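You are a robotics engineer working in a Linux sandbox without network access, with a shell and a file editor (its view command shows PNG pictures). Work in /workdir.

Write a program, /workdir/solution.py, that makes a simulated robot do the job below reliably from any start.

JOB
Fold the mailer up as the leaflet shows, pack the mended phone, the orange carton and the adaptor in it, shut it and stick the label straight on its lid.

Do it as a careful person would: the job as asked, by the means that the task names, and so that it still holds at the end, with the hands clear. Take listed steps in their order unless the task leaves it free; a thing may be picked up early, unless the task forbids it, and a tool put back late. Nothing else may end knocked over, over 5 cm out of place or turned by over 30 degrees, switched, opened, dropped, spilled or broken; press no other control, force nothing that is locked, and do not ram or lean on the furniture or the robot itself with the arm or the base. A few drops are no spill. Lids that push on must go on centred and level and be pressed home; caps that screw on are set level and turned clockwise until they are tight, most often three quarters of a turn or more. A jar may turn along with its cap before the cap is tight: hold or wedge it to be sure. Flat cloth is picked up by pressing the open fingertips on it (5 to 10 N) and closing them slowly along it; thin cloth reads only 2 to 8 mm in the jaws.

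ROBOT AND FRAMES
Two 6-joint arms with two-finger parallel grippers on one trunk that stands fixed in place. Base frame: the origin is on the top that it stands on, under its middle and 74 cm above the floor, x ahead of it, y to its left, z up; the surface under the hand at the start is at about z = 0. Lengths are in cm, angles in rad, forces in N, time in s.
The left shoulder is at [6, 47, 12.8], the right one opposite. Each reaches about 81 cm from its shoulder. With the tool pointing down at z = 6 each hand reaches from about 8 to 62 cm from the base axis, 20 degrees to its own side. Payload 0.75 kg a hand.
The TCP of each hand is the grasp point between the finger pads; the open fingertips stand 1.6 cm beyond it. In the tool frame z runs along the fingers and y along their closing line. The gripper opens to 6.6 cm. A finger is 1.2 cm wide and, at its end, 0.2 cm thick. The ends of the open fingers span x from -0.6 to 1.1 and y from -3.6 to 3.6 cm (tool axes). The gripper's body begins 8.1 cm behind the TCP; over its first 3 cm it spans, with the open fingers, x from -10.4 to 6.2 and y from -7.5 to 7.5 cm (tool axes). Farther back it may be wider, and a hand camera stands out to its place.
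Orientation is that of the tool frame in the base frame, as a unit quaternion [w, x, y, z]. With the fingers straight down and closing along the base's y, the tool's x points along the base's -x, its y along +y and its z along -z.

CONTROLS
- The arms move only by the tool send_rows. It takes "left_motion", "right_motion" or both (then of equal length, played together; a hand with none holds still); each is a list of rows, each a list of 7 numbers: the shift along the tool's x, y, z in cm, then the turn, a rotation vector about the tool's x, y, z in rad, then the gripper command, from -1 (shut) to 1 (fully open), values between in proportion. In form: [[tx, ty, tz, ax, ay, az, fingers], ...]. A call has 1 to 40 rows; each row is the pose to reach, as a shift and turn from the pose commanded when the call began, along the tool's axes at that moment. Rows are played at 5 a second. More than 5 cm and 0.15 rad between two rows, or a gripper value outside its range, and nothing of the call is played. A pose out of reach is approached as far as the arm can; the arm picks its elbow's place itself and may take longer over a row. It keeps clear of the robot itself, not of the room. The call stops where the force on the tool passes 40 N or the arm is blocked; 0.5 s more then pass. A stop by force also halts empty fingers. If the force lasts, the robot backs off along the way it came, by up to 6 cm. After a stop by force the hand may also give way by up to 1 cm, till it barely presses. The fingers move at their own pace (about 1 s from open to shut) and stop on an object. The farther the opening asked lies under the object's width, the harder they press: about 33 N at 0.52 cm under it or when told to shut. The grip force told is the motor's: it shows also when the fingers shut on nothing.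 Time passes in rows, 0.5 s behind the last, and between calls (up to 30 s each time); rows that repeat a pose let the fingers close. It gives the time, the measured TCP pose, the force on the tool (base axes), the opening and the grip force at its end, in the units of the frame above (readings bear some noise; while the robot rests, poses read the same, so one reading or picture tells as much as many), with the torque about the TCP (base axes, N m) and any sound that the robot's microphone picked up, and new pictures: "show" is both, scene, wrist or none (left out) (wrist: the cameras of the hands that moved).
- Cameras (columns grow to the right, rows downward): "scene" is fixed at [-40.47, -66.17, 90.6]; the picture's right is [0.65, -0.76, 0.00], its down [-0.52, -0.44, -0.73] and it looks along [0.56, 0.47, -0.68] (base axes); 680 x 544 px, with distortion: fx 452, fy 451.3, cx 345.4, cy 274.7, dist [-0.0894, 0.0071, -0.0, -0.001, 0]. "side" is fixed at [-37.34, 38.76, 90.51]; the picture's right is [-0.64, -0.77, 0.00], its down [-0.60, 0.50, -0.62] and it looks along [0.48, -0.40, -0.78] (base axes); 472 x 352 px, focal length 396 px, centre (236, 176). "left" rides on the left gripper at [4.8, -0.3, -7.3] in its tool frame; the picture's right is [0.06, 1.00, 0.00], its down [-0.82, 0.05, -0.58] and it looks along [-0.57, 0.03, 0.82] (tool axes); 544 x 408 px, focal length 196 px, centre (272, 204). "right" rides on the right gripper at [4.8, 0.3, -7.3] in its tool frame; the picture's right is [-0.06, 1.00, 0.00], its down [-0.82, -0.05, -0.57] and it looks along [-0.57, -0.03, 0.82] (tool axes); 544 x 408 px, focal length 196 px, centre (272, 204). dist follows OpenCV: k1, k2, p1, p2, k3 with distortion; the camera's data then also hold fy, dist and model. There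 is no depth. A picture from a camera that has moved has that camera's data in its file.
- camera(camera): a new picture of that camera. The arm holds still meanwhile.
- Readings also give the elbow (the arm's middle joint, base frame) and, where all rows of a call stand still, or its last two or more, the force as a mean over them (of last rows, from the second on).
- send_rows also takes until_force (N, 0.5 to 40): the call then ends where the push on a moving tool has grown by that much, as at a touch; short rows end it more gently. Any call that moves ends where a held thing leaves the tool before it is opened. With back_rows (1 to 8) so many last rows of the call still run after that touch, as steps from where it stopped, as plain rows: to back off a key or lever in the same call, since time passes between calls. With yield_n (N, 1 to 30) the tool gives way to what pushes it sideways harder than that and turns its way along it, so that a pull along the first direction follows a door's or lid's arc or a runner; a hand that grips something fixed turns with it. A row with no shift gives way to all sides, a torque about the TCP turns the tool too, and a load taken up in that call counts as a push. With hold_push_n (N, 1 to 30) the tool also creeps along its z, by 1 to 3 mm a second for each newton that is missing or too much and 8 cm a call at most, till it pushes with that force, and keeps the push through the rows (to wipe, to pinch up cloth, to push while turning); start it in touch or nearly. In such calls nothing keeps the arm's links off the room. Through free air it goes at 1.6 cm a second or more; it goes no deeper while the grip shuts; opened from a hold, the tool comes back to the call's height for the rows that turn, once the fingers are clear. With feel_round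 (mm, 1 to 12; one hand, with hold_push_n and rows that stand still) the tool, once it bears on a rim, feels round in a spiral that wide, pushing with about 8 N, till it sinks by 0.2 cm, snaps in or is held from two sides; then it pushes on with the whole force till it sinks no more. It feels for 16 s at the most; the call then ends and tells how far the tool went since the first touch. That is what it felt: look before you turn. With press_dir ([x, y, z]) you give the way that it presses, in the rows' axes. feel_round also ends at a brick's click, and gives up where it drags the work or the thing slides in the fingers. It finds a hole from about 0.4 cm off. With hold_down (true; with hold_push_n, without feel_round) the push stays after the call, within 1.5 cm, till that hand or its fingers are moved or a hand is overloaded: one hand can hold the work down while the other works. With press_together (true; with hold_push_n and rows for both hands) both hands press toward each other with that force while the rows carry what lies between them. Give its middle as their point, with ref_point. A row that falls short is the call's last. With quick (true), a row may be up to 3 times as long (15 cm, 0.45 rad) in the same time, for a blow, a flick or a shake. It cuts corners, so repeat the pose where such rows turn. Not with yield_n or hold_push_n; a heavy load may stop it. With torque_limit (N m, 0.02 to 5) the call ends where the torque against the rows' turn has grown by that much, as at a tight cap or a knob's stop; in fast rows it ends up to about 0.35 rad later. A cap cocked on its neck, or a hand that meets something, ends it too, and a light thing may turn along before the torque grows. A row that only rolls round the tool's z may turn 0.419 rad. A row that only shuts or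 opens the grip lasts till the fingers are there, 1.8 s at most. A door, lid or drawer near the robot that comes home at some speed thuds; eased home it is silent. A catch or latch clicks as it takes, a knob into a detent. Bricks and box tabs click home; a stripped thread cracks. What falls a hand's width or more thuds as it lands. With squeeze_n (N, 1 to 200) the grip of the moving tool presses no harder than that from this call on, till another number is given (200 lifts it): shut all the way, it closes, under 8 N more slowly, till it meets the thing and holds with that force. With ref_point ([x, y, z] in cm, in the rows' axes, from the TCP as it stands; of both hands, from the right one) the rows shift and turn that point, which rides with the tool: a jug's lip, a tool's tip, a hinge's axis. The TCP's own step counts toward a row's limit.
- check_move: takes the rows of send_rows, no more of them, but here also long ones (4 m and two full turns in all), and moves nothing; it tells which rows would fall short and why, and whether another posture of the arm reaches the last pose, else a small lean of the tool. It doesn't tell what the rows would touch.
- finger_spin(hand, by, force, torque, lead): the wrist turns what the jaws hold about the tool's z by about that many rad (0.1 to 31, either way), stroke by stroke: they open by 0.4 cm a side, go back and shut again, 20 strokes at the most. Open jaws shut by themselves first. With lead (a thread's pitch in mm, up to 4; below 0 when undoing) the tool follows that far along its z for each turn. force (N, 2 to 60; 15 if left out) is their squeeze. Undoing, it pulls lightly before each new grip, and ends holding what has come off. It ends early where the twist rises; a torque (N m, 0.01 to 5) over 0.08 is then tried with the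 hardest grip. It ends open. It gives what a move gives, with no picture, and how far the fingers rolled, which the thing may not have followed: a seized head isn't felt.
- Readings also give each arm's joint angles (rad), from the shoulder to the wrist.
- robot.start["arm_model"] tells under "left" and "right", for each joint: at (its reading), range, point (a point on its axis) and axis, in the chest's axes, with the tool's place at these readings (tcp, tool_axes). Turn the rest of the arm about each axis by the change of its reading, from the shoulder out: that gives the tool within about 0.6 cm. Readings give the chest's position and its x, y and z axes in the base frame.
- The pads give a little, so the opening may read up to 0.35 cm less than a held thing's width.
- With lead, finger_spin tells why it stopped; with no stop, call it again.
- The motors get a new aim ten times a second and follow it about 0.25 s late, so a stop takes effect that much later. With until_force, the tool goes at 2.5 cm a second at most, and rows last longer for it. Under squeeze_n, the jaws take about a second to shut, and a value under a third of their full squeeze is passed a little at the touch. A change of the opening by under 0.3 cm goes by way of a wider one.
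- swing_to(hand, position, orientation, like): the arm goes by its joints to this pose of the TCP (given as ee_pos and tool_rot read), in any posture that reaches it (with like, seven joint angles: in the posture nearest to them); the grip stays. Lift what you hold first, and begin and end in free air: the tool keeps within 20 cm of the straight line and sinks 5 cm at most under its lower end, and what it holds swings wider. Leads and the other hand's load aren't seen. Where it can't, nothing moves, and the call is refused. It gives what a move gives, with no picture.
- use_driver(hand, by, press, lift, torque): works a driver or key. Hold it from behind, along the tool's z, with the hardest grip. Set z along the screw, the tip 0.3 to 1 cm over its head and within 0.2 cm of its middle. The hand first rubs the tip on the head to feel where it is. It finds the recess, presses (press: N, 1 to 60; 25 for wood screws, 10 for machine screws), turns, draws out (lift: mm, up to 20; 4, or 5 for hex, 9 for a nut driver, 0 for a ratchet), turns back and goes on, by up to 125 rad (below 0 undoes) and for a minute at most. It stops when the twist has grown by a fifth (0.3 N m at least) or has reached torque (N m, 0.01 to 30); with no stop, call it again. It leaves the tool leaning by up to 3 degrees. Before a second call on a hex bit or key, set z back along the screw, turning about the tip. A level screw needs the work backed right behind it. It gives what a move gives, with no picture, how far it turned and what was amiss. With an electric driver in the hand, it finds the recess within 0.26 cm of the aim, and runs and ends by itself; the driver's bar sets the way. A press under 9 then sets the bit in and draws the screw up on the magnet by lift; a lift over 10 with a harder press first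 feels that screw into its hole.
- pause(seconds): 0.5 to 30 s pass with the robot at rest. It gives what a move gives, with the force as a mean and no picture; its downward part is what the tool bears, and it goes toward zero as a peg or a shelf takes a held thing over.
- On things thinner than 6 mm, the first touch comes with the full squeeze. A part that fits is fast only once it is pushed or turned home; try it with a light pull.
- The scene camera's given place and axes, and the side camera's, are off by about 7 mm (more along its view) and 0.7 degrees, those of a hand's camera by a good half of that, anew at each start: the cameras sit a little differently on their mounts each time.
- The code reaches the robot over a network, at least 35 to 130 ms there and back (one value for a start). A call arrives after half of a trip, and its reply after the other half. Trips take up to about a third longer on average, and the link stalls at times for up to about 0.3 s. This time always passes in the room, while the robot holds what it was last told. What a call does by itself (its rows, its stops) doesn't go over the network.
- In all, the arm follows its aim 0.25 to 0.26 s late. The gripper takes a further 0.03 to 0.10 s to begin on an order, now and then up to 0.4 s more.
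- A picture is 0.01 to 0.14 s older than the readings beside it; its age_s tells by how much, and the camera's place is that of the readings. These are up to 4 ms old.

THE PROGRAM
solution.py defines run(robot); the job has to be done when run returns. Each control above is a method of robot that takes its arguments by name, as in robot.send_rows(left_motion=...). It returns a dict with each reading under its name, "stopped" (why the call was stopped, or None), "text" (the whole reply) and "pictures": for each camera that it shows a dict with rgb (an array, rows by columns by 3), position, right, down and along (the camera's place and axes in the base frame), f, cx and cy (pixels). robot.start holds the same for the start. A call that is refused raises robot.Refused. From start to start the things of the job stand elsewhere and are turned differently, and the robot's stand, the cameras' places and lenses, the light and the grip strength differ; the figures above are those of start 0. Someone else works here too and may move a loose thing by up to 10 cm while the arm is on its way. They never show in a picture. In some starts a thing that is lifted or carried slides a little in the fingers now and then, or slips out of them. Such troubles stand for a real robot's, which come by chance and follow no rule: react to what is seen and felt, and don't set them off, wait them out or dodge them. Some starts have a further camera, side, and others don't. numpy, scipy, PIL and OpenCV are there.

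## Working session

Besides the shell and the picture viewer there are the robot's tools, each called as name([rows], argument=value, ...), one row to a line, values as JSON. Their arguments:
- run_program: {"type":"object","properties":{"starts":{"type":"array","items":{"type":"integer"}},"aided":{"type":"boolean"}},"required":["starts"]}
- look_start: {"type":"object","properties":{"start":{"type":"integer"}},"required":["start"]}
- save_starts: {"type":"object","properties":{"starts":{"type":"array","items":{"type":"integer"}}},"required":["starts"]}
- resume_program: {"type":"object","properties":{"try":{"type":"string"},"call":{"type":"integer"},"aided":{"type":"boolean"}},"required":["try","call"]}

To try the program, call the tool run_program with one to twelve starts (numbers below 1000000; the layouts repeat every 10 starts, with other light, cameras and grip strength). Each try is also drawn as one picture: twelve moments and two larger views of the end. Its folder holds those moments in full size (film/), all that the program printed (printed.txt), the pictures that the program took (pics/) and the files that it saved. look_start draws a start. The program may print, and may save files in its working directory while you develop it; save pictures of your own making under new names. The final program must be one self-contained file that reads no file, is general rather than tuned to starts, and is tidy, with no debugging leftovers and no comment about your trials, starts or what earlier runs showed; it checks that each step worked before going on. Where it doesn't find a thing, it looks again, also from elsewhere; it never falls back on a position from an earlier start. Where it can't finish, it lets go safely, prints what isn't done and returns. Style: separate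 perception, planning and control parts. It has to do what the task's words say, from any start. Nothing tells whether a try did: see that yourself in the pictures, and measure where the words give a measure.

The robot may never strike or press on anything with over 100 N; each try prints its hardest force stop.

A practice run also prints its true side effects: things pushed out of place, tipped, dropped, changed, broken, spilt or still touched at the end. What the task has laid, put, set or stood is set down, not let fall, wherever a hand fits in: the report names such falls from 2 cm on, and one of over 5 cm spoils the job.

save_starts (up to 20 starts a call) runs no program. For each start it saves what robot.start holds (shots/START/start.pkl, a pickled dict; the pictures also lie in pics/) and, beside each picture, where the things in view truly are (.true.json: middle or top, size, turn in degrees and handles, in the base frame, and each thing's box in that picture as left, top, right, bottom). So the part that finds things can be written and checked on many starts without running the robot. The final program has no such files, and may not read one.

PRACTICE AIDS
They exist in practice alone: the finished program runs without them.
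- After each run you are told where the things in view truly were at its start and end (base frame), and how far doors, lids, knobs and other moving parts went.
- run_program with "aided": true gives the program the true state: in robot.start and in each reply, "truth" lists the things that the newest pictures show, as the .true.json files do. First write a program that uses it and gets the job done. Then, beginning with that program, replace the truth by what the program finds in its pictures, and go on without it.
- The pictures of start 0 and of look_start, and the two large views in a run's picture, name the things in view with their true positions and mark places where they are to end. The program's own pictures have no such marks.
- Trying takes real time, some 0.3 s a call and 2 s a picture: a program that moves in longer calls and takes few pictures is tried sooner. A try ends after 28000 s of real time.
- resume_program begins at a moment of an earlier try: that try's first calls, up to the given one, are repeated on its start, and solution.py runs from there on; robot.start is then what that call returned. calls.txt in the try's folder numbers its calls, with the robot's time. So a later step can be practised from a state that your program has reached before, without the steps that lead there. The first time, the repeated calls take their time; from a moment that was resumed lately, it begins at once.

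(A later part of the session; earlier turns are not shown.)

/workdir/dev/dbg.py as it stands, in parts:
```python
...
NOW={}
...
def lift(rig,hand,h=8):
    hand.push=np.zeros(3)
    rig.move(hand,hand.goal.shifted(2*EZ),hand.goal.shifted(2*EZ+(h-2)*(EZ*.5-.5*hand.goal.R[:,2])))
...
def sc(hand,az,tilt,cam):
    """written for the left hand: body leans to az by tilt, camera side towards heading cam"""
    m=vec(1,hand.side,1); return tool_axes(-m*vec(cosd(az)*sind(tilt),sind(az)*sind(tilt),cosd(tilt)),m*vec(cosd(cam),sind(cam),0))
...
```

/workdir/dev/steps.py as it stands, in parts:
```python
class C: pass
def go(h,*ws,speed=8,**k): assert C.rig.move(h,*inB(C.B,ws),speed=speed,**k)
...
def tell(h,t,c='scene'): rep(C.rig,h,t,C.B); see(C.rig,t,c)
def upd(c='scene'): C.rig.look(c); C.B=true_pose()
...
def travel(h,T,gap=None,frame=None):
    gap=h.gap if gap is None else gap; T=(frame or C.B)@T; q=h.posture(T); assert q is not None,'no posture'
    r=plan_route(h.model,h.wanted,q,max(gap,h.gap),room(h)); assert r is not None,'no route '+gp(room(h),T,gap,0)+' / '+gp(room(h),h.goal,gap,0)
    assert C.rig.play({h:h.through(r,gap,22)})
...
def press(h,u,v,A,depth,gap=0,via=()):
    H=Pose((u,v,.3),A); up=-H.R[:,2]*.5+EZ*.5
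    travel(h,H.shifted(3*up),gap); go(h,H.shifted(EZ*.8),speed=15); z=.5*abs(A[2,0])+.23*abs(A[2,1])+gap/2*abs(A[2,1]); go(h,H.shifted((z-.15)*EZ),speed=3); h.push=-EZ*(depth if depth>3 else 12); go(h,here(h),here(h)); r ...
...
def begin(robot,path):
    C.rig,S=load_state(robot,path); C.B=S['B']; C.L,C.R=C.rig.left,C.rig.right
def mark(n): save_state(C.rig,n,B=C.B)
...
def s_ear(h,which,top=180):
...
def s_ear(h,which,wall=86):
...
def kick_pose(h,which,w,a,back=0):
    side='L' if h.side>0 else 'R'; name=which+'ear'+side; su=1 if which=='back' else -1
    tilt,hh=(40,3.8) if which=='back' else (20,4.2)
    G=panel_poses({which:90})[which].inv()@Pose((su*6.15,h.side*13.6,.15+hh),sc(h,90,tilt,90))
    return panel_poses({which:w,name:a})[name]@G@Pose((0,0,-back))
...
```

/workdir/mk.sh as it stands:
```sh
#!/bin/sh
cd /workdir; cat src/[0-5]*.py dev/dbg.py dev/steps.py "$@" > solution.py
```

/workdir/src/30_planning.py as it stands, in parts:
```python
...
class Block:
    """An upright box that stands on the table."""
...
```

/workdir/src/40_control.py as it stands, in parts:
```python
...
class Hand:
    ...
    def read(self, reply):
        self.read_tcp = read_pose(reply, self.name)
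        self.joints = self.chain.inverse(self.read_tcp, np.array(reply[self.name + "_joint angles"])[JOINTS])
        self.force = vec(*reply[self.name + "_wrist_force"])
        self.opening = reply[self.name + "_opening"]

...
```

```bash
cd /workdir; cat dev/dbg.py dev/steps.py; cat dev/e31.py; cat dev/e29.py
```

```text
import pickle, time, os
np.set_printoptions(precision=2, suppress=True, linewidth=200)
TRUTH={}; T0=time.time(); CALLS=[0]
SHORT={'mailer lid':'lid','mailer tuck flap':'tuck','mailer back wall':'back','mailer front wall':'front'}
for _s,_n in(('left','L'),('right','R')):
    for _a,_b in(('lid wing','wing'),('back ear','backear'),('front ear','frontear'),('inner wall','inner'),('outer wall','outer'),('wall top','top')): SHORT[f'mailer {_s} {_a}']=_b+_n
NOW={}
CLOCK=[0]
def _note(reply):
    CLOCK[0]=reply.get('clock',CLOCK[0])
    odd=[l for l in reply['text'].split('\n') if l and not l.startswith(('taken','clock','left_','right_','chest','left joints allow','right joints allow','stops so far'))]
    if odd: print('   >> call',CALLS[0],' | '.join(odd)[:300])
    for t in reply.get('truth') or []:
        TRUTH[t['name']]=t
        if 'now' in t: NOW[SHORT[t['name']]]=(t['now'],CLOCK[0])
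class Spy:
    def __init__(s,r): s._r=r; s.start=r.start; s.Refused=r.Refused
    def __getattr__(s,n):
        f=getattr(s._r,n)
        def g(**kw):
            r=f(**kw); CALLS[0]+=1; _note(r); return r
        return g
def angles(rig=None):
    return ' '.join(f"{k}={v:.0f}{'' if rig is None or rig.reply['clock']-t<1 else '?'}" for k,(v,t) in NOW.items() if abs(v)>.7)
def true_angles(): return {k:v for k,(v,t) in NOW.items()}
def rep(rig,hand,tag='',B=Pose()):
    Bi=B.inv(); t=Bi@hand.tip; g=Bi@hand.goal; e=t.minus(g)
    print(f'{tag} {hand.name[0]} goal',g.p,'err',e[:3],np.degrees(e[3:]).round(1),'F',(Bi.R@hand.force).round(1),'w',hand.opening)
def mstate():
    t=TRUTH['mailer']; return f"mailer {t['centre']} {t['yaw']+90} tilt {t['tilt']}"
def overlay(view,M,ang,name,sc=1,pose=None):
    im=cv2.resize(cv2.cvtColor(view.rgb,cv2.COLOR_RGB2BGR),None,fx=sc,fy=sc,interpolation=cv2.INTER_CUBIC)
    for n,P in panel_poses(ang).items():
        X=M@P@OUTLINES[n]
        if (view.depth(X,pose)<1).any(): continue
        cv2.polylines(im,[np.round(((view.project(X,pose)+.5)*sc-.5)*16).astype(np.int32)],True,(255,255,0),1,cv2.LINE_AA,4)
    if name: cv2.imwrite(name,im)
    return im
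def dump(o):
    return {k:(('Pose',v.p,v.R) if isinstance(v,Pose) else v) for k,v in o.items()}
def undump(o):
    return {k:(Pose(v[1],v[2]) if isinstance(v,tuple) and len(v)==3 and isinstance(v[0],str) and v[0]=='Pose' else v) for k,v in o.items()}
def save_state(rig,name,**extra):
    S=dict(reply={k:v for k,v in rig.reply.items() if k!='pictures'},calls=CALLS[0],start={k:v for k,v in FIRST[0].items()},extra=dump(extra),now=dict(NOW),truth=dict(TRUTH),
      hands={n:dump(dict(values=h.model.values,aim=h.aim,wanted=h.wanted,lean=h.lean,gap=h.gap,push=h.push)) for n,h in rig.hands.items()})
    pickle.dump(S,open(f'state_{name}.pkl','wb')); print('STATE',name,'call',CALLS[0],'clock',rig.reply['clock'],'real',round(time.time()-T0))
FIRST=[]
def new_rig(robot):
    FIRST.append(robot.start); _note(robot.start); return Rig(Spy(robot))
def load_state(robot,path):
    S=pickle.load(open('/workdir/runs/'+path,'rb')); FIRST.append(S['start']); CALLS[0]=S['calls']; CLOCK[0]=S['reply']['clock']; NOW.update(S['now']); TRUTH.update(S['truth'])
    rig=Rig.__new__(Rig); rig.robot=Spy(robot); rig.hands={n:Hand(S['start'],n) for n in HANDS}; rig.left,rig.right=rig.hands['left'],rig.hands['right']
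    rig.take(S['reply'])
    for n,h in rig.hands.items():
        d=undump(S['hands'][n]); h.model.values=d.pop('values'); h.__dict__.update(d)
    return rig,undump(S['extra'])
def park_pose(hand): return Pose((26,hand.side*30,27),tool_axes(-EZ,vec(-1,hand.side,0)))
def calibrate(rig):
    start=rig.robot.start
    blank,score=find_blank([View(start['pictures'][n],n) for n in('scene','side') if n in start['pictures']])
    cal=Calibration({n:h.model for n,h in rig.hands.items()},blank)
    for hand in rig.hands.values(): rig.swing(hand,park_pose(hand))
    for hand in rig.hands.values():
        s=hand.side; c=vec(max(blank.p[0],18),blank.p[1],0); views=[]
        for shift,along,cam in (((4,4,20),(0,0,-1),(-1,0,0)),((4,12,12),(0.55,-0.2,-1),(-0.5,1,0)),((12,4,15),(0,0,-1),(0.6,1,0)),((6,12,11),(-0.55,-0.3,-1),(1,0.6,0)),((8,-4,13),(0,-0.6,-1),(-1,0,0))):
            m=vec(1,s,1)
            rig.move(hand,Pose(c+m*shift,tool_axes(m*along,m*cam)),speed=20); 
            views.append(rig.look(hand.name))
        print('fingers',cal.add_fingers(hand.name,views),hand.model.values[11:14])
        for v in views:
            ok=cal.add_blank(v,2.0 if not cal.sightings else 1.0); mis=cal.solve()
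        print(mis)
        rig.move(hand,hand.goal.shifted(10*EZ),park_pose(hand),speed=20)
    for h in rig.hands.values(): print(np.degrees(h.model.values[:6]),h.model.values[6:9],np.degrees(h.model.values[9:11]),h.model.values[11:14])
    print(cal.blank.p,cal.blank.yaw,mstate())
    return cal
def true_pose():
    t=TRUTH['mailer']; return flat_pose(*t['centre'][:2],t['yaw']+90)
def see(rig,tag='',cam='scene'):
    v=rig.look(cam); print('  ==',tag,angles(rig),'|',mstate()); return v
def lean(side,tilt,fwd=0,cam=1):
    """body leans to own side by tilt, to the front by fwd; camera (+x) side towards cam*u"""
    return tool_axes(vec(np.tan(np.radians(fwd)),-side*np.tan(np.radians(tilt)),-1),vec(cam,0,0))
def show(rig,hand,M,name,ang=None,sc=2):
    v=rig.look(hand.name); im=overlay(v,M,true_angles() if ang is None else ang,None,sc)
    pts=hand.model.tcp(hand.joints,hand.model.values)@finger_edges(hand.opening)[0]
    for p in v.project(pts): cv2.circle(im,tuple(np.round((p+.5)*sc-.5).astype(int).tolist()),1,(0,255,0),-1)
    cv2.imwrite(name,im); return v
def drag(rig,B,target):
    L,R=rig.left,rig.right
    H={h:Pose((13.8,h.side*12.3,0),lean(h.side,12)) for h in (L,R)}
    def both(f,speed=15): rig.play({h:h.line(f(h),speed) for h in (L,R)})
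    both(lambda h:[(B@H[h].shifted(vec(0,h.side*3,10)),0),B@H[h].shifted(vec(.3,h.side*1.2,1))])
    both(lambda h:[B@H[h].shifted(vec(.3,h.side*1.2,-.3))],3)
    z={h:h.tip.p[2]-.12 for h in (L,R)}; print(z.values())
    d=target.minus(B)
    both(lambda h:[B.nudged(d*k/4)@H[h].shifted(z[h]*EZ) for k in range(5)],4)
    both(lambda h:[h.goal.shifted(3*EZ)],5); see(rig)
    return true_pose()
def stance(azimuth,tilt,spin=0):
    out=vec(cosd(azimuth),sind(azimuth),0)
    return tool_axes(-out*sind(tilt)-EZ*cosd(tilt),out*cosd(tilt)-EZ*sind(tilt))@turn(EZ,spin)
def st(hand,az,tilt,spin=0): return stance(hand.side*az,tilt,hand.side*spin)
def hold(rig,hand,B,u,v,A,depth=1.3,via=(),z=.3):
    H=B@Pose((u,v,z),A); up=-H.R[:,2]*.5+EZ*.5
    rig.move(hand,*via,(H.shifted(8*up),0),H.shifted(EZ*.8)); rig.move(hand,H.shifted(-depth*EZ),speed=3); rep(rig,hand,'hold',B)
def lift(rig,hand,h=8):
    hand.push=np.zeros(3)
    rig.move(hand,hand.goal.shifted(2*EZ),hand.goal.shifted(2*EZ+(h-2)*(EZ*.5-.5*hand.goal.R[:,2])))
def full():
    t=TRUTH['mailer']; return f"{t['centre']} {t['yaw']+90} tilt {t['tilt']} {t['foot_top_z']}"
def mid(n): return TRUTH[[k for k,v in SHORT.items() if v==n][0]]['centre']
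def fat(point,A,gap,toward):
    """tip pose and gap that put the finger on the side `toward` at the point"""
    return Pose(point,A)@Pose((0,-np.sign(A[:,1]@toward)*gap/2,0)),gap
def inB(B,ws): return [(B@w[0],w[1]) if isinstance(w,tuple) else B@w for w in ws]
def hold2(rig,hand,B,u,v,A,depth=1.5,gap=6.4,via=(),z=.3):
    H=B@Pose((u,v,z),A); up=-H.R[:,2]*.5+EZ*.5
    rig.move(hand,*via,(H.shifted(8*up),gap),H.shifted(EZ*.8)); rig.move(hand,H.shifted(-depth*EZ),speed=3); rep(rig,hand,'hold',B)
def sc(hand,az,tilt,cam):
    """written for the left hand: body leans to az by tilt, camera side towards heading cam"""
    m=vec(1,hand.side,1); return tool_axes(-m*vec(cosd(az)*sind(tilt),sind(az)*sind(tilt),cosd(tilt)),m*vec(cosd(cam),sind(cam),0))
def finger_points(gap):
    t=np.r_[0,np.arange(.1,8.01,.1)]; rows=[]
    for x,y in((-.5-.31*t,.073*t),(-.5-.31*t,.23+.34*t),(.5+.24*t,.073*t),(.5+.24*t,.23+.34*t)):
        for s in(1,-1): rows.append(np.c_[x,s*(y+gap/2),-t])
    return np.vstack(rows)
def inside(p,O):
    ins=np.zeros(len(p),bool)
    for a,b in zip(O,np.roll(O,-1,0)):
        if a[1]!=b[1]: ins^=((a[1]>p[:,1])!=(b[1]>p[:,1]))&(p[:,0]<a[0]+(p[:,1]-a[1])*(b[0]-a[0])/(b[1]-a[1]))
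    return ins
def behind(ang,names,u,v,A,extra=0):
    """closed tip pose that just touches the outer face of the (coplanar) panels, its tip under blank point u,v"""
    P=panel_poses(ang)[names[0]]; X=finger_points(0)@(P.R.T@A).T+vec(u,v,0)
    m=np.any([inside(X,OUTLINES[n]) for n in names],0)
    return Pose(P@vec(u,v,-X[m,2].max()-extra),A)
def gp(room,T,gap,skip=FINGERTIP_BALLS,n=3):
    g=room.gaps(hand_balls(T,gap)[skip:]); return ' '.join(f'{k} {g[k]:.1f}' for k in sorted(g,key=g.get)[:n])
class C: pass
def go(h,*ws,speed=8,**k): assert C.rig.move(h,*inB(C.B,ws),speed=speed,**k)
def here(h): return C.B.inv()@h.goal
def tell(h,t,c='scene'): rep(C.rig,h,t,C.B); see(C.rig,t,c)
def upd(c='scene'): C.rig.look(c); C.B=true_pose()
def blocks():
    out={n:Block(*TRUTH[n]['centre'][:2],TRUTH[n]['yaw'],TRUTH[n]['size']) for n in('mended phone','orange carton','adaptor') if n in TRUTH}
    t=TRUTH['label']; p=flat_pose(*t['centre'][:2],t['yaw'])@vec(0,3.5,0); out['feeder']=Block(p[0],p[1],t['yaw'],(12.5,16,t['centre'][2])); out['leaflet']=Block(56,-50,0,(26,46,28))
    return out
def room(h,**k): return Room(blocks(),C.B,{**true_angles(),**k},[(C.L if h is C.R else C.R).balls()])
def travel(h,T,gap=None,frame=None):
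    gap=h.gap if gap is None else gap; T=(frame or C.B)@T; q=h.posture(T); assert q is not None,'no posture'
    r=plan_route(h.model,h.wanted,q,max(gap,h.gap),room(h)); assert r is not None,'no route '+gp(room(h),T,gap,0)+' / '+gp(room(h),h.goal,gap,0)
    assert C.rig.play({h:h.through(r,gap,22)})
def park(h): travel(h,park_pose(h),frame=Pose())
def press(h,u,v,A,depth,gap=0,via=()):
    H=Pose((u,v,.3),A); up=-H.R[:,2]*.5+EZ*.5
    travel(h,H.shifted(3*up),gap); go(h,H.shifted(EZ*.8),speed=15); z=.5*abs(A[2,0])+.23*abs(A[2,1])+gap/2*abs(A[2,1]); go(h,H.shifted((z-.15)*EZ),speed=3); h.push=-EZ*(depth if depth>3 else 12); go(h,here(h),here(h)); rep(C.rig,h,'hold',C.B)
def s_poke():
    L,R=C.L,C.R
    press(L,8.9,-3.5,st(L,85,35,-85),1.6)
    v=-6; edge=vec(-13.25,v,0); A=stance(180,8,-90); gap=5; pre=1.8
    def P(d,z,phi=0): return fat(hinge(vec(6.15,0,0),EY,phi)@edge-EX*d+EZ*z,A,gap,-EX)
    def where(): p=(C.B.inv()@R.tip).p-(P(0,0)[0].p); return round(-p[0],2),round(p[2],2)
    for top in (30,54):
        go(R,P(1.5,4),P(.9,.7),speed=15); go(R,P(.9,-.4),speed=3); d,z0=where()
        go(R,P(-pre*.8,z0-.1),speed=2); d,z=where(); print(z0,d,z)
        go(R,*[P(d-pre*(1 if a<32 else .4),z0,a) for a in np.arange(6,top+1,6)],speed=10)
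        if top>30: tell(R,'poked','left')
        go(R,*[P(d+.2*k,z0,top*(1-k/8)) for k in range(1,5)],P(1.5,z0,top*.35),speed=10); tell(R,'rest','left')
AF=stance(180,35,-90)
def PF(u,z): return fat(vec(u,-6,z),AF,3,-EX)
def QF(phi,r=5.5): return PF(-6.15-r*cosd(phi)-.2*sind(phi),.15+r*sind(phi)-.2*cosd(phi))
def s_precrease():
    L,R=C.L,C.R
    go(R,PF(-15,6),PF(-14.5,.7),PF(-12,.7),speed=10)
    lift(C.rig,L,9); press(L,0,-1,st(L,70,35,-70),1)
    go(R,*[QF(a) for a in np.linspace(8,68,5)]); tell(R,'top','left')
    go(R,*[QF(a) for a in np.linspace(68,15,4)],PF(-15.5,2),PF(-15.5,8),speed=12); tell(R,'rest','left')
def s_back():
    L,R=C.L,C.R
    A=sc(R,180,42,0)
    go(R,Pose((-10,-9,10),sc(R,180,30,70)),Pose((-7,-7,10),A),speed=15)
    lift(C.rig,L,10); go(L,Pose((12,18,12),st(L,90,45,0)),speed=15); upd()
    press(R,-3.3,-3,A,.7,5); upd(); tell(R,'held')
    G=['back','backearL','lid','wingL']
    def T(phi,r,v,az,t,e=0): return behind({'back':phi},G,6.15+r,v,st(L,az,t,0),e)
    t0=Pose((19.8,14,.8),st(L,90,52,0))
    go(L,(t0.shifted(vec(0,3,3)),0),t0.shifted(vec(0,3,0)),t0); tell(L,'under')
    for ws in (((25,13.9,14,90,56),(38,13.9,13.8,80,62),(52,13.5,13.3,65,72),(70,12,12,55,72)),((85,9,8,55,62),(100,6,5,55,52),(115,6,4,52,48),(130,6,3,50,45)),((145,6,3,45,42),(160,6,3,45,42)),((170,6,3,45,42),)):
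        go(L,*[T(*w) for w in ws]); tell(L,f'phi {ws[-1][0]}')
    go(L,*[T(a,6,4,50,45) for a in (150,130,110,90)],T(65,6,6,60,62)); go(L,here(L).shifted(vec(3,14,4))); tell(L,'rest')
def s_front():
    L,R=C.L,C.R
    lift(C.rig,R,4); travel(R,*PF(-15.5,5)); upd()
    press(L,3,0,sc(L,100,30,0),1); upd()
    go(R,PF(-15,3),PF(-14.5,.5),PF(-12.3,.5),speed=10)
    go(R,*[QF(a) for a in np.linspace(8,135,10)]); tell(R,'mid','right')
    go(L,here(L).shifted(vec(0,0,2)),here(L).shifted(vec(1,4,10)),speed=15)
    go(R,*[QF(a) for a in np.linspace(135,165,4)]); tell(R,'top','right')
    go(R,*[QF(a) for a in np.linspace(165,60,7)],PF(-12,10),speed=12); tell(R,'rest')
def begin(robot,path):
    C.rig,S=load_state(robot,path); C.B=S['B']; C.L,C.R=C.rig.left,C.rig.right
def mark(n): save_state(C.rig,n,B=C.B)
EAR={'front':np.array([(-15,160,52,-90),(20,160,42,-70),(55,140,32,-50),(90,130,30,-40),(120,110,22,-25),(150,60,15,0),(175,20,22,0)]),
     'back':np.array([(-15,20,52,60),(20,40,52,80),(55,75,42,80),(90,100,24,30),(120,120,22,0),(150,140,22,0),(175,160,22,0)])}
def table(t,x): return [np.interp(x,t[:,0],c) for c in t.T[1:]]
def s_ear(h,which,top=180):
    side='L' if h.side>0 else 'R'; name=which+'ear'+side; su=1 if which=='back' else -1; wall=NOW[which][0]
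    def T(a,r=4.2,hh=2.2):
        P=panel_poses({which:wall,name:a})[name]
        return Pose(P@vec(su*(6.15+hh),h.side*(10+r),-.35),sc(h,*table(EAR[which],a)))
    a0=NOW[name][0]
    travel(h,T(a0-20).shifted(EZ*.5),0); tell(h,'at')
    for r in((a0,90),(105,140),(150,165),(170,top)):
        go(h,*[T(a) for a in np.linspace(*r,5)]); tell(h,f'ear {r[1]}',h.name)
    go(h,*[T(a) for a in np.linspace(top,62,7)]); go(h,here(h).shifted(-4*here(h).R[:,2])); tell(h,'rest',h.name)
def roll_point(hand,a,s,u=0):
    side='L' if hand.side>0 else 'R'
    n='outer' if s<7.1 else 'inner'
    return panel_poses({'outer'+side:a[0],'top'+side:a[1],'inner'+side:a[2]})[n+side]@vec(u,hand.side*(10.3+s),-.05)
def other(h): return C.L if h is C.R else C.R
def PW(h,th,v=4,hh=5.3,tilt=25):
    """pinch on the front wall"""
    return hinge(vec(-6.15,0,.15),EY,th-90)@Pose((-6.15,h.side*v,.15+hh),sc(h,90,tilt,90))
def s_under(h):
    o=other(h); out=h.side*EY; u=-3.5; A=sc(h,90,45,180); th=NOW['front'][0]
    travel(h,*fat(vec(u,h.side*26.5,4),A,4,out))
    travel(o,PW(o,th,hh=9),3); go(o,PW(o,th)); go(o,(PW(o,th),0)); go(o,PW(o,th).shifted(vec(.5,0,3.2))); tell(o,'lifted')
    go(h,fat(vec(u,h.side*26,.3),A,4,out),fat(vec(u,h.side*24,.3),A,4,out))
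    go(o,PW(o,th)); go(o,(PW(o,th),3)); go(o,PW(o,th,hh=9)); upd(); tell(h,'under')
def s_earback(h,which,top=-85):
    side='L' if h.side>0 else 'R'; name=which+'ear'+side; su=1 if which=='back' else -1; wall=NOW[which][0]
    def T(a,r=4.2,hh=3):
        P=panel_poses({which:wall,name:a})[name]
        return Pose(P@vec(su*(6.15+hh),h.side*(10+r),.65),sc(h,np.interp(a,[-90,20],[100,50]),30,170))
    travel(h,T(20).shifted(EZ*.5),0)
    go(h,*[T(a) for a in np.linspace(20,top,7)]); tell(h,'earback',h.name)
    go(h,*[T(a) for a in np.linspace(top,-15,4)]); go(h,here(h).shifted(-5*here(h).R[:,2])); tell(h,'rest',h.name)
def s_kick(h,which,top=-102):
    side='L' if h.side>0 else 'R'; name=which+'ear'+side; su=1 if which=='back' else -1; wall=NOW[which][0]
    tilt,hh=(40,3.8) if which=='back' else (20,4.2)
    G=panel_poses({which:90})[which].inv()@Pose((su*6.15,h.side*13.6,.15+hh),sc(h,90,tilt,90))
    def T(w,a,back=0): return panel_poses({which:w,name:a})[name]@G@Pose((0,0,-back))
    a0=NOW[name][0]
    travel(h,T(wall,a0,5),3); go(h,T(wall,a0)); go(h,(T(wall,a0),0),T(wall,a0),T(wall,a0)); tell(h,'pinched',h.name)
    go(h,T(92,a0),*[T(92,a) for a in np.linspace(a0,top,8)],speed=10); tell(h,'twisted',h.name)
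    go(h,*[T(90,a) for a in np.linspace(top,-60,4)],(T(90,-60),3),T(88,-60,5),speed=10); tell(h,'rest',h.name)
EAR={'front':[[(-15,150,25,-60),(15,140,22,-60),(45,120,22,-30),(75,100,22,0),(105,100,22,0),(135,80,20,0),(170,60,22,0)]],
     'back':[[(-15,65,52,120),(20,72,52,125),(105,80,52,150)],[(35,165,40,10),(90,165,33,0),(170,168,33,0)]]}
def table(t,x): t=np.array(t,float); return [np.interp(x,t[:,0],c) for c in t.T[1:]]
def s_ear(h,which,wall=86):
    side='L' if h.side>0 else 'R'; name=which+'ear'+side; su=1 if which=='back' else -1
    for tb in EAR[which]:
        def T(a): return behind({which:wall,name:a},[name],su*(6.15+3),h.side*14.3,sc(h,*table(tb,a)))
        a0=NOW[name][0]-18; top=tb[-1][0]
        travel(h,T(a0),0)
        go(h,*[T(a) for a in np.linspace(a0,top,14)],speed=10); C.rig.take(C.rig.robot.pause(seconds=1.5)); tell(h,f'ear {top}',h.name)
        go(h,*[T(a) for a in np.linspace(top,top*.55-20,7)],speed=12); go(h,here(h).shifted(-3*here(h).R[:,2])); tell(h,'rest',h.name)

ROLL=[(10,0,13.7,45,4,1),(25,4,13.2,45,4,1),(45,6,12.8,45,4,1),(60,8,12.6,45,4,1),(75,10,12.5,45,4,1),(90,12,12.5,45,4,1),(91,20,12.5,45,4,1),(91,28,12.4,45,4,1),(91,34,12.3,38,2,1),(91,39,12.3,25,0,1),
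      (91,44,12.3,10,0,-1),(90,48,12.3,0,2,-1),(90,52,12.3,0,6.4,-1),(90,62,12.3,0,5.2,-1),(90,72,12.3,0,3.6,-1),(90,82,12.3,0,2.4,-1),(90,90,12.3,0,1.3,-1)]
def roll_pose(h,o,a,s,t,g,f,u=-1.2): return fat(roll_point(h,(o,a,a),s,u),turn(EY,-5)@sc(h,90,t,0),g,f*h.side*EY)
def kick_pose(h,which,w,a,back=0):
    side='L' if h.side>0 else 'R'; name=which+'ear'+side; su=1 if which=='back' else -1
    tilt,hh=(40,3.8) if which=='back' else (20,4.2)
    G=panel_poses({which:90})[which].inv()@Pose((su*6.15,h.side*13.6,.15+hh),sc(h,90,tilt,90))
    return panel_poses({which:w,name:a})[name]@G@Pose((0,0,-back))
def ear_pose(h,which,tb,a,wall=86):
    name=which+'ear'+('L' if h.side>0 else 'R')
    return behind({which:wall,name:a},[name],(1 if which=='back' else -1)*9.15,h.side*14.3,sc(h,*table(tb,a)))
def run(robot):
    begin(robot,'049_start2/state_a.pkl'); L,R=C.L,C.R
    lift(C.rig,L,3); press(L,0,3,sc(L,90,35,90),12,6.4); upd()
    s_kick(R,'back'); upd(); mark('a')
    press(R,0,-4.5,sc(R,90,38,90),12,6.4); lift(C.rig,L,5); upd(); mark('b')
    s_ear(L,'back'); upd(); s_ear(L,'front'); upd(); mark('c')
def run(robot):
    begin(robot,'044_start2/state_b.pkl'); L,R=C.L,C.R
    h=L; out=EY
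    def A(t,az=90,cam=180): return sc(h,az,t,cam)
    def P(o,a,t,g,f,s=12.3): return fat(roll_point(h,(o,a,a),s),A(t),g,f*out)
    go(h,P(98,26,45,4,1),P(98,32,40,2,1)); tell(h,'a','left')
    go(h,P(96,38,25,0,1),P(94,44,10,0,-1)); tell(h,'b','left')
    go(h,P(92,50,0,2,-1),P(90,53,0,6.4,-1)); tell(h,'over'); mark('a')
    for a,g in((62,5.2),(72,3.6),(82,2.4),(90,1.3)):
        go(h,P(90,a,0,g,-1),speed=4); tell(h,f'down {a}','left')
    mark('b')
    go(h,(Pose((0,9.9,2.2),A(0)),0),speed=4); tell(h,'shut','left'); tell(h,'shut'); mark('c')
```

```bash
cd /workdir; cat off.py; cat src/20_vision.py; ls runs/049_start2 runs/049_start2/pics | head -60; ls pics | head -50
```

```text
import glob,pickle
exec(''.join(open(f).read() for f in sorted(glob.glob('/workdir/src/[0-4]*.py'))+['/workdir/dev/dbg.py','/workdir/dev/col.py']))
START=pickle.load(open('/workdir/shots/2/start.pkl','rb'))
HH={n:Hand(START,n) for n in HANDS}
def ik(n,T):
    h=HH[n]; best=None
    for roll in(0,2,-2):
        q=h.model.joints_for(T,h.joints*[1,1,1,0,1,0]+[0,0,0,0,0,roll]); q=np.r_[q[:3],wrap(q[3],2*np.pi),q[4],wrap(q[5],2*np.pi)]
        m=np.minimum(q-h.chain.limits[:,0],h.chain.limits[:,1]-q).min()-10*np.abs(h.model.tip(q).minus(T)).max()
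        if best is None or m>best[1]+1e-3: best=q,m
    return best
def best_stances(h,B,ways,azs=range(0,360,20),tilts=(12,22,32,42,52),cams=range(-180,180,30),want=1.8,smooth=.4,skip=8):
    """ways: (label, A->(tip,gap) or None, room in base frame)"""
    cand=[(a,t,c) for a in azs for t in tilts for c in cams]; layers=[]
    for lab,f,room in ways:
        rows=[]
        for c in cand:
            w=f(sc(h,*c))
            if w is None: continue
            cl=room.clearance(hand_balls(B@w[0],w[1])[skip:])
            if cl>-.3: rows.append((cl,c,w))
        rows.sort(key=lambda r:-min(r[0],want+1)); out=[]
        for cl,c,w in rows[:900]:
            q=h.posture(B@w[0])
            if q is not None: out.append((max(0,want-cl)**2+20*max(0,.35-joint_margin(h.chain,q))**2,c,w,q))
        layers.append(out)
    cost=np.array([r[0] for r in layers[0]]); back=[]
    for a,b in zip(layers,layers[1:]):
        D=cost[:,None]+smooth*cdist([r[3] for r in a],[r[3] for r in b])**2; back.append(D.argmin(0)); cost=D.min(0)+[r[0] for r in b]
    k=[cost.argmin()]
    for bk in back[::-1]: k.insert(0,bk[k[0]])
    for (lab,f,room),l,i in zip(ways,layers,k): r=l[i]; print(lab,r[1],r[3],gp(room,B@r[2][0],r[2][1],skip))
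def sweep(h,Bs,items,skip=6):
    """items: (label,T,gap,angles,without,balls(B))"""
    qs=[None]*len(Bs)
    for lab,T,gap,ang,wo,hb in items:
        ms=[]
        for i,B in enumerate(Bs):
            q=h.posture(B@T) if qs[i] is None else h.model.joints_for(B@T,qs[i]); qs[i]=q
            ms.append('--' if q is None else f'{joint_margin(h.chain,q):.2f}')
        B=Bs[0]; print(lab,T.p,*ms,'|',gp(Room({},B,ang,[hb(B)] if hb else [],without=wo),B@T,gap,skip))
BS=[flat_pose(22,-6,0),flat_pose(19,-3,0),flat_pose(27,-8,0)]
def holder(n,u,v,stn,gap=6.4):
    o=HH[n]; return lambda B: arm_balls(o.model,o.posture(B@Pose((u,v,.3),sc(o,*stn))),gap)
def table(t,x): t=np.array(t,float); return [np.interp(x,t[:,0],c) for c in t.T[1:]]
exec(open('/workdir/dev/steps.py').read())
def best_hold(o,Bs,scenes,us=(-3,-1.5,0),vs=(2,4.5,7),top=5,z=.4,azs=range(60,200,20),tilts=(0,15,25,35,45)):
    """scenes: (angles, worker balls in mailer frame or None); v is towards the holder's side"""
    rooms=[]
    for a,b in scenes:
        r=Room({},Pose(),a,without=['base']); r.balls=b if b is not None else np.array([[0,0,99,1.]]); rooms.append(r)
    res=[]
    for u in us:
      for v in vs:
        for az in azs:
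          for t in tilts:
            for cam in range(-180,180,30):
                T=Pose((u,o.side*v,z),sc(o,az,t,cam)); b=hand_balls(T,0)[8:]; worst=9
                for r in rooms:
                    g=r.gaps(b); g.pop('table'); worst=min(worst,min(g.values()))
                    if worst<.3: break
                else: res.append((worst,u,v,az,t,cam,T))
    res.sort(key=lambda r:-r[0]); n=0
    for r in res:
        qs=[o.posture(B@r[6]) for B in Bs]
        if all(q is not None for q in qs):
            m=min(joint_margin(o.chain,q) for q in qs)
            if m>.25:
                print(round(r[0],2),r[1:6],round(m,2)); n+=1
                if n>=top: break

# =============================================================================
# Perception
# =============================================================================

CARD_OVER_TABLE = 0.36  # in log(green / red)


class View:
    """A picture with its lens, its camera's pose and a few colour measures."""

    def __init__(self, picture, name, joints=None, opening=None):
        self.name, self.joints, self.opening = name, joints, opening
        self.rgb = picture["rgb"]
        axes = np.array([picture["right"], picture["down"], picture["along"]], float).T
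        self.pose = Pose(picture["position"], Rotation.from_matrix(axes).as_matrix())
        self.focal = vec(picture["f"], picture.get("fy", picture["f"]))
        self.centre = vec(picture["cx"], picture["cy"]) - 0.5
        self.dist = None if picture.get("dist") is None else np.array(picture["dist"], float)
        smooth = cv2.GaussianBlur(self.rgb.astype(np.float32), (0, 0), 0.7) + 4
        self.red = smooth[..., 0]
        self.green = np.log(smooth[..., 1] / self.red)
        self.blue = np.log(smooth[..., 2] / self.red)

    def project(self, points, pose=None):
        pose = pose or self.pose
        local = (np.asarray(points, float) - pose.p) @ pose.R
        x = local[..., :2] / np.maximum(local[..., 2:], 0.3)
        if self.dist is not None:
            k1, k2, p1, p2, k3 = self.dist
            r2 = np.minimum((x * x).sum(-1, keepdims=True), 2.0)
            x = (x * (1 + k1 * r2 + k2 * r2 ** 2 + k3 * r2 ** 3)
                 + 2 * x[..., :1] * x[..., 1:] * [p1, p2] + (r2 + 2 * x * x) * [p2, p1])
        return x * self.focal + self.centre

    def depth(self, points, pose=None):
        pose = pose or self.pose
        return (np.asarray(points, float) - pose.p) @ pose.R[:, 2]

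    def normals(self, points, along, outward, pose=None):
        """Pixels of edge points, and the edges' outward normals in the picture."""
        pixels = self.project(points, pose)
        tangent = self.project(points + 0.05 * along, pose) - pixels
        tangent /= np.linalg.norm(tangent, axis=1, keepdims=True) + 1e-9
        normal = np.c_[tangent[:, 1], -tangent[:, 0]]
        side = ((self.project(points + 0.05 * outward, pose) - pixels) * normal).sum(1)
        return pixels, normal * np.sign(side)[:, None]


def sample(image, pixels, outside=np.nan):
    return map_coordinates(image, [pixels[..., 1], pixels[..., 0]], order=1, cval=outside)


def best_step(response, offsets):
    """For each row of edge responses: the strongest one's offset, and its strength."""
    rows = np.arange(len(response))
    liking = np.exp(-0.5 * (offsets / offsets[-1]) ** 2)
    k = np.clip((response * liking).argmax(1), 1, len(offsets) - 2)
    a, b, c = response[rows, k - 1], response[rows, k], response[rows, k + 1]
    fraction = np.clip(0.5 * (a - c) / np.minimum(a - 2 * b + c, -1e-6), -1, 1)
    return offsets[k] + fraction * (offsets[1] - offsets[0]), b


def robust_fit(residuals, x, noise, prior_information, rounds=4):
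    """Gauss-Newton with outliers played down and a zero-mean prior on x."""
    for _ in range(rounds):
        r, jac = jacobian(residuals, x)
        weight = 0.25 / noise ** 2 / (1 + (r / (2 * noise)) ** 2) ** 2
        information = jac.T @ (jac * weight[:, None])
        x = x - np.linalg.solve(information + prior_information, jac.T @ (weight * r) + prior_information @ x)
    return x, information, residuals(x)


# ---- the hand camera's mount, from the fingers that it sees ----

def finger_edges(opening):
    """Points on the fingers' outlines in the TCP frame, with the edges' directions and outsides."""
    rows = []
    for s in (1, -1):
        inner, outer = opening / 2 + 0.05, opening / 2 + FINGER_END
        rows += [((x, s * inner, 0), (1, 0, 0), (0, -s, 1)) for x in np.linspace(-0.25, 0.25, 5)]
        for start, along, outward, length in (((-0.5, s * inner, 0), (-0.306, s * 0.073, -1), (-1, -s, 0), 3.5),
                                              ((0.5, s * outer, 0), (0.233, s * 0.343, -1), (1, s * 0.3, 0.5), 2.5)):
            rows += [(start + t * vec(*along), along, outward) for t in np.linspace(0.4, length, 10)]
    points, along, outward = (np.array(column, float) for column in zip(*rows))
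    return TIP @ points, along, outward


def fit_mount(views, mount):
    """The mount's error, from pictures taken with the fingers open."""
    view = views[0]
    red = np.max([v.red for v in views], axis=0)
    points, along, outward = finger_edges(view.opening)
    prior = np.diag(ArmModel.SPREAD[11:] ** -2.0)
    best = None
    for lead in (0.0, 1.3, -1.3):
        x = np.r_[lead * mount.R[:, 2], 0, 0, 0]
        for reach, noise in ((30, 8), (24, 4), (12, 2), (6, 1), (3, 0.5), (3, 0.3)):
            pixels, normal = view.normals(points, along, outward, mount.nudged(x))
            offsets = np.arange(-reach - 1, reach + 1.1, 0.5)
            profile = sample(red, pixels[:, None] + normal[:, None] * offsets[:, None], 0)
            offset, strength = best_step(profile[:, 4:] - profile[:, :-4], offsets[2:-2])
            found, normal = pixels + normal * offset[:, None], normal * (strength > 20)[:, None]
            x, _, r = robust_fit(lambda d: ((view.project(points, mount.nudged(d)) - found) * normal).sum(1),
                                 x, noise, prior)
        share = np.mean((np.abs(r) < 0.8) & (strength > 20))
        if best is None or share > best[1]:
            best = x, share
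    return best


# ---- the flat blank ----

def top_view(view, centre, half, scale, z):
    """Pixels of the picture that show a square of the plane at height z."""
    ticks = np.arange(-half, half, 1 / scale)
    grid = np.stack(np.broadcast_arrays(centre[0] + ticks[None, :], centre[1] + ticks[:, None], z), -1)
    pixels = view.project(grid)
    pixels[view.depth(grid) < 2] = -10
    return pixels


def table_tone(green):
    """The table's log(green / red), from a mix of table and card pixels."""
    bins = np.arange(-1.0, 0.3, 0.02)
    counts = np.convolve(np.histogram(green, bins)[0], [1, 2, 3, 2, 1], "same").astype(float)
    gap = round(CARD_OVER_TABLE / 0.02)
    return bins[np.argmax(counts[:-gap] * (counts[gap:] + 0.01 * counts.max()))] + 0.01


def find_blank(views):
    """The flat blank's rough pose, by sliding its shape over the table. Also how well it fits."""
    centre, half, scale, size = vec(26, -4), 56, 2, 34
    evidence = 0
    for view in views:
        pixels = top_view(view, centre, half, scale, CARD)
        green, red = sample(view.green, pixels), sample(view.red, pixels, 0)
        lit = (red > 80) & np.isfinite(green)
        near = lit[(half - 28) * scale:(half + 28) * scale, (half - 28) * scale:(half + 28) * scale]
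        if near.sum() < 2000:
            continue
        green = green - table_tone(green[(half - 28) * scale:(half + 28) * scale,
                                         (half - 28) * scale:(half + 28) * scale][near])
        evidence = evidence + lit * ((np.abs(green - CARD_OVER_TABLE) < 0.1) * 1.0 - (np.abs(green) < 0.15))
    best = None
    for yaw in np.arange(-180, 180, 3.0):
        shape = np.zeros((2 * size * scale + 1,) * 2, np.uint8)
        for outline in OUTLINES.values():
            corners = ((flat_pose(size, size, yaw) @ outline)[:, :2] * scale * 16).round().astype(np.int32)
            cv2.fillPoly(shape, [corners], 1, shift=4)
        template = 2.0 * shape - cv2.dilate(shape, np.ones((13, 13)))
        scores = cv2.matchTemplate(np.float32(evidence), np.float32(template), cv2.TM_CCORR)
        _, score, _, place = cv2.minMaxLoc(scores)
        score /= np.abs(template).sum() * len(views)
        if best is None or score > best[1]:
            best = flat_pose(*(centre - half + size + vec(*place) / scale), yaw), score
    return best


def _edge_samples():
    rows = []
    for k, outline in enumerate(OUTLINES.values()):
        for a, b in zip(outline, np.roll(outline, -1, 0)):
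            count = round(np.linalg.norm(b - a) / 0.6)
            rows += [(a + (b - a) * (i + 0.5) / count, unit(b - a), k) for i in range(count)]
    points, along, owner = (np.array(column) for column in zip(*rows))
    return points, along, np.cross(along, EZ), owner


EDGE_POINTS, EDGE_ALONG, EDGE_OUTWARD, EDGE_OWNER = _edge_samples()
ON_RIM = np.array([not any(cv2.pointPolygonTest(np.float32(o[:, :2]), tuple(p[:2]), False) >= 0
                           for o in OUTLINES.values()) for p in EDGE_POINTS + 0.7 * EDGE_OUTWARD])


def fit_camera_to_blank(view, guess, spread):
    """The camera's pose in the flat blank's frame, the information on it, and the edge points matched."""
    rim, along, outward = EDGE_POINTS[ON_RIM], EDGE_ALONG[ON_RIM], EDGE_OUTWARD[ON_RIM]
    prior = np.diag(np.repeat([spread, spread / 25], 3) ** -2.0)
    x = np.zeros(6)
    for reach, noise in ((36, 10), (24, 6), (16, 3), (8, 1.5), (5, 0.7), (3, 0.4)):
        if reach > 8 + 20 * spread:
            continue
        pose = guess.nudged(x)
        points = rim - np.outer(np.sign(((pose.p - rim) * outward).sum(1)), EZ) * CARD / 2
        pixels, normal = view.normals(points, along, outward, pose)
        offsets = np.arange(-reach - 3, reach + 3.1, 0.5)
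        line = pixels[:, None] + normal[:, None] * offsets[:, None]
        green, red = sample(view.green, line), sample(view.red, line, 0)
        drop = green[:, :-12] - green[:, 12:]
        plausible = (red[:, :-12] > 90) & (red[:, 12:] > 70) & (drop > 0.2) & (drop < 0.52)
        offset, strength = best_step(np.where(plausible, green[:, 4:-8] - green[:, 8:-4], 0), offsets[6:-6])
        good = (strength > 0.1) & (view.depth(points, pose) > 3)
        if good.sum() < 30:
            return guess, np.zeros((6, 6)), 0
        found = pixels + normal * offset[:, None]
        x, information, r = robust_fit(
            lambda d: ((view.project(points[good], guess.nudged(d)) - found[good]) * normal[good]).sum(1),
            x, noise, prior)
    return guess.nudged(x), information, int((np.abs(r) < 1).sum())


class Calibration:
    """Joint estimate of both arms' errors and of the blank's pose, from pictures of the blank."""

    def __init__(self, models, blank):
        self.models, self.blank = models, blank
        self.mounts, self.sightings = {}, []

    def add_fingers(self, hand, views):
        model = self.models[hand]
        error, share = fit_mount(views, model.nominal_mount)
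        if share > 0.6:
            self.mounts[hand] = model.values[11:] = error
        return share > 0.6

    def add_blank(self, view, spread):
        guess = self.blank.inv() @ self.models[view.name].camera(view.joints)
        pose, information, matched = fit_camera_to_blank(view, guess, spread)
        if matched >= 50:
            floor = np.diag(np.repeat([0.04, 0.0015], 3) ** 2)
            whitening = np.linalg.cholesky(np.linalg.inv(np.linalg.inv(information + 1e-3 * np.eye(6)) + floor)).T
            self.sightings.append((view.name, view.joints, pose, whitening))
        return matched >= 50

    def solve(self):
        """Updates the models and the blank's pose; gives each sighting's misfit in standard deviations."""
        hands = list(self.models)

        def residuals(x):
            values = dict(zip(hands, x[3:].reshape(2, -1)))
            to_blank = flat_pose(*x[:3]).inv()
            seen = [whitening @ (to_blank @ self.models[hand].camera(joints, values[hand])).minus(pose)
                    for hand, joints, pose, whitening in self.sightings]
            mounts = [(values[hand][11:] - error) / np.repeat([0.04, 0.004], 3) for hand, error in self.mounts.items()]
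            return np.concatenate(seen + mounts)

        x = np.r_[self.blank.p[:2], self.blank.yaw, np.concatenate([m.values for m in self.models.values()])]
        prior = np.diag(np.r_[[1e-6] * 3, np.tile(ArmModel.SPREAD ** -2.0, 2)])
        for tolerance in (100, 30, 8, 3, 3):
            r, jac = jacobian(residuals, x)
            weight = 1 / (1 + (r / tolerance) ** 2)
            x = x - np.linalg.solve(jac.T @ (jac * weight[:, None]) + prior, jac.T @ (weight * r) + prior @ x)
        self.blank = flat_pose(*x[:3])
        for hand, values in zip(hands, x[3:].reshape(2, -1)):
            self.models[hand].values = values.copy()
        return np.sqrt((r[:6 * len(self.sightings)].reshape(-1, 6) ** 2).mean(1))

runs/049_start2:
calls.txt
film
film.png
pics
printed.txt
solution.py
state_a.pkl

runs/049_start2/pics:
126_scene.json
126_scene.png
133_scene.json
133_scene.png
137_right.json
137_right.png
140_right.json
140_right.png
142_right.json
142_right.png
143_scene.json
143_scene.png
147_right.json
147_right.png
a.png
b.png
```

View /workdir/start0/pics/000_scene.png

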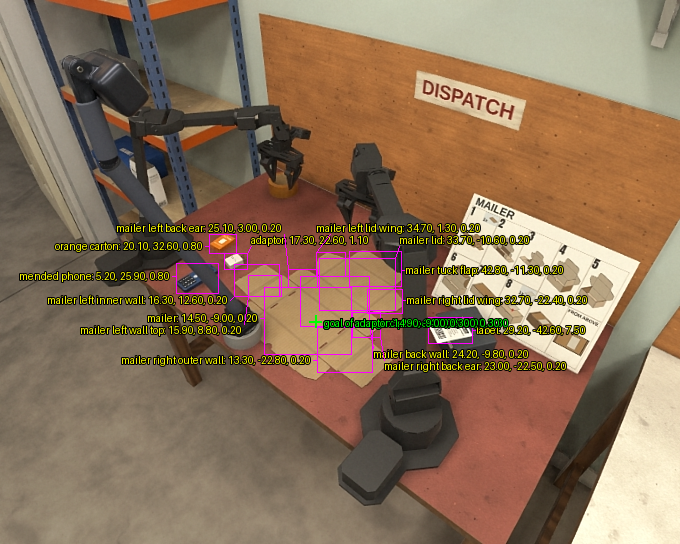

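```bash
cd /workdir; python - <<'E'
import re
s=open('dev/steps.py').read()
s=s.replace("out['leaflet']=Block(56,-50,0,(26,46,28))","out['leaflet']=Block(56,-50,0,(26,46,28))")
s+='''
def s_kick(h,which,top=-102):
    name=which+'ear'+('L' if h.side>0 else 'R'); wall=NOW[which][0]; a0=NOW[name][0]
    def T(w,a,back=0): return kick_pose(h,which,w,a,back)
    travel(h,T(wall,a0,5),3); go(h,T(wall,a0)); go(h,(T(wall,a0),0),T(wall,a0),T(wall,a0))
    go(h,T(92,a0),*[T(92,a) for a in np.linspace(a0,top,8)],speed=10); tell(h,'twisted',h.name)
    go(h,*[T(90,a) for a in np.linspace(top,-60,4)],(T(90,-60),3),T(88,-60,4.5),speed=10)
    if which=='back': go(h,T(88,-30,6),T(88,0,8),speed=12)
    tell(h,'rest',h.name)
'''
open('dev/steps.py','w').write(s)
E
cat > dev/e32.py <<'E'
def run(robot):
    begin(robot,'049_start2/state_a.pkl'); L,R=C.L,C.R
    lift(C.rig,L,3); press(L,0,4.5,sc(L,160,15,0),12); upd()
    s_kick(R,'back'); upd(); mark('a')
    press(R,-2,-5,sc(R,100,15,0),12); lift(C.rig,L,5); upd(); mark('b')
    s_ear(L,'back'); upd(); s_ear(L,'front'); upd(); mark('c')
E
./mk.sh dev/e32.py
```

```text
(no output)
```

resume_program(try="049_start2", call=112, aided=true)

```text
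start 2: the program crashed; ended at 233 s after 19 calls; force stops 1, the hardest at 47 N; side effects: send box is still touched; picture: runs/052_start2/film.png
truly, at the start (base frame, cm): mailer middle [19.9, -4.8, 0.2], turned -102.0 degrees; mended phone middle [6.2, 21.9, 0.8], turned -108.0 degrees; mailer inside top [20.3, -4.9, 0.3], turned -102.0 degrees; orange carton middle [6.2, 33.3, 0.8], turned -110.0 degrees; adaptor middle [27.7, 23.9, 1.1], turned -108.0 degrees; label middle [24.0, -46.6, 7.5], turned -78.0 degrees; mailer lid middle [38.7, -8.9, 0.2], turned to -0.0 degrees (shut 90.0, open 0.0); mailer back wall middle [29.4, -6.9, 0.2], turned to -0.0 degrees (shut 90.0, open 0.0); mailer right lid wing middle [36.2, -20.5, 0.2], turned to 0.0 degrees (shut 90.0, open 0.0); mailer right back ear middle [26.6, -19.3, 0.2], turned to 0.0 degrees (shut 90.0, open 0.0); mailer tuck flap middle [47.7, -10.9, 0.2], turned to -0.0 degrees (shut 90.0, open 0.0); mailer left lid wing middle [41.3, 2.6, 0.2], turned to 0.0 degrees (shut 90.0, open 0.0); mailer left inner wall middle [24.6, 16.3, 0.2], turned to 0.0 degrees (shut 90.0, open 0.0); mailer right outer wall middle [17.0, -18.4, 0.2], turned to 0.0 degrees (shut 90.0, open 0.0); mailer left back ear middle [32.0, 5.6, 0.2], turned to 0.0 degrees (shut 90.0, open 0.0); mailer left wall top middle [23.7, 12.5, 0.2], turned to 0.0 degrees (shut 90.0, open 0.0)
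truly, at the end (base frame, cm): mailer middle [27.0, -7.2, 0.2], turned -89.0 degrees; mended phone middle [6.2, 21.9, 0.8], turned -108.0 degrees; mailer inside top [27.4, -7.2, 0.3], turned -89.0 degrees; orange carton middle [6.2, 33.3, 0.8], turned -110.0 degrees; adaptor middle [27.7, 23.9, 1.1], turned -108.0 degrees; label middle [24.0, -46.6, 7.5], turned -78.0 degrees; mailer front wall middle [20.5, -7.3, 3.7], turned to 83.7 degrees (shut 90.0, open 0.0); mailer back wall middle [33.6, -7.1, 3.7], turned to 83.5 degrees (shut 90.0, open 0.0); mailer right outer wall middle [27.3, -21.1, 0.2], turned to 0.0 degrees (shut 90.0, open 0.0); mailer left outer wall middle [26.8, 6.7, 0.2], turned to 0.5 degrees (shut 90.0, open 0.0); mailer right front ear middle [18.4, -18.8, 3.3], turned to -57.0 degrees (shut 90.0, open 0.0); mailer left front ear middle [20.2, 5.5, 3.5], turned to -0.4 degrees (shut 90.0, open 0.0); mailer left back ear middle [33.4, 5.7, 3.5], turned to -1.0 degrees (shut 90.0, open 0.0); mailer right back ear middle [36.0, -18.6, 3.3], turned to -54.5 degrees (shut 90.0, open 0.0); mailer right wall top middle [27.3, -25.0, 0.2], turned to 0.2 degrees (shut 90.0, open 0.0); mailer left wall top middle [26.7, 10.6, 0.2], turned to 0.0 degrees (shut 90.0, open 0.0)
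truly, parts that move: mailer lid turns from 90 (shut) to 0 (open) degrees: -0 at the start, -0.4 to 0.3 on the way, -0.4 at the end; mailer back wall turns from 90 (shut) to 0 (open) degrees: -0 at the start, -0 to 91.5 on the way, 83.5 at the end; mailer right lid wing turns from 90 (shut) to 0 (open) degrees: 0 at the start, 0 to 0.1 on the way, 0.1 at the end; mailer right back ear turns from 90 (shut) to 0 (open) degrees: 0 at the start, -102 to 0 on the way, -54.5 at the end; mailer tuck flap turns from 90 (shut) to 0 (open) degrees: -0 at the start, -0 to -0 on the way, -0 at the end; mailer left lid wing turns from 90 (shut) to 0 (open) degrees: 0 at the start, 0 to 7.9 on the way, 7.9 at the end; mailer left inner wall turns from 90 (shut) to 0 (open) degrees: 0 at the start, 0 to 0 on the way, 0 at the end; mailer right outer wall turns from 90 (shut) to 0 (open) degrees: 0 at the start, 0 to 0 on the way, 0 at the end
hold l goal [-0.    4.5   0.29] err [-0.01  0.12 -0.21] [-0.6  1.   1.3] F [ 4.1 -8.5 16.1] w 0.0
twisted r goal [ 9.54 -9.25  4.07] err [-0.06  0.11 -0.09] [ 0.   0.2 -0.1] F [-16.3 -12.2  -0.5] w 0.21
  == twisted back=92 backearR=-102 wingL=8 backearL=-1 front=84 frontearR=-58? | mailer [27.0, -7.2, 0.2] 1.0 tilt 0
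rest r goal [  6.5  -18.74  10.07] err [0.07 0.06 0.04] [0.1 0.  0. ] F [11.5  2.9 -0.9] w 2.98
  == rest back=84 backearR=-55 wingL=8? backearL=-1 front=84 frontearR=-58? | mailer [27.0, -7.2, 0.2] 1.0 tilt 0
STATE a call 127 clock 225.4 real 60
   >> call 131 stopped in row 2 (right hand): the force on the tool passed its limit at 47 N (the readings are from after the stop) (hand on the other arm); the commanded pose is now the measured one
Traceback (most recent call last):
  File "solution.py", line 1121, in run
    press(R,-2,-5,sc(R,100,15,0),12); lift(C.rig,L,5); upd(); mark('b')
    ~~~~~^^^^^^^^^^^^^^^^^^^^^^^^^^^
  File "solution.py", line 994, in press
    travel(h,H.shifted(3*up),gap); go(h,H.shifted(EZ*.8),speed=15); z=.5*abs(A[2,0])+.23*abs(A[2,1])+gap/2*abs(A[2,1]); go(h,H.shifted((z-.15)*EZ),speed=3); h.push=-EZ*(depth if depth>3 else 12); go(h,here(h),here(h)); rep(C.rig,h,'hold',C.B)
                                                                                                                                                                                                    ~~^^^^^^^^^^^^^^^^^^^
  File "solution.py", line 978, in go
    def go(h,*ws,speed=8,**k): assert C.rig.move(h,*inB(C.B,ws),speed=speed,**k)
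                                      ~~~~~~~~~~^^^^^^^^^^^^^^^^^^^^^^^^^^^^^^^^
AssertionError
```

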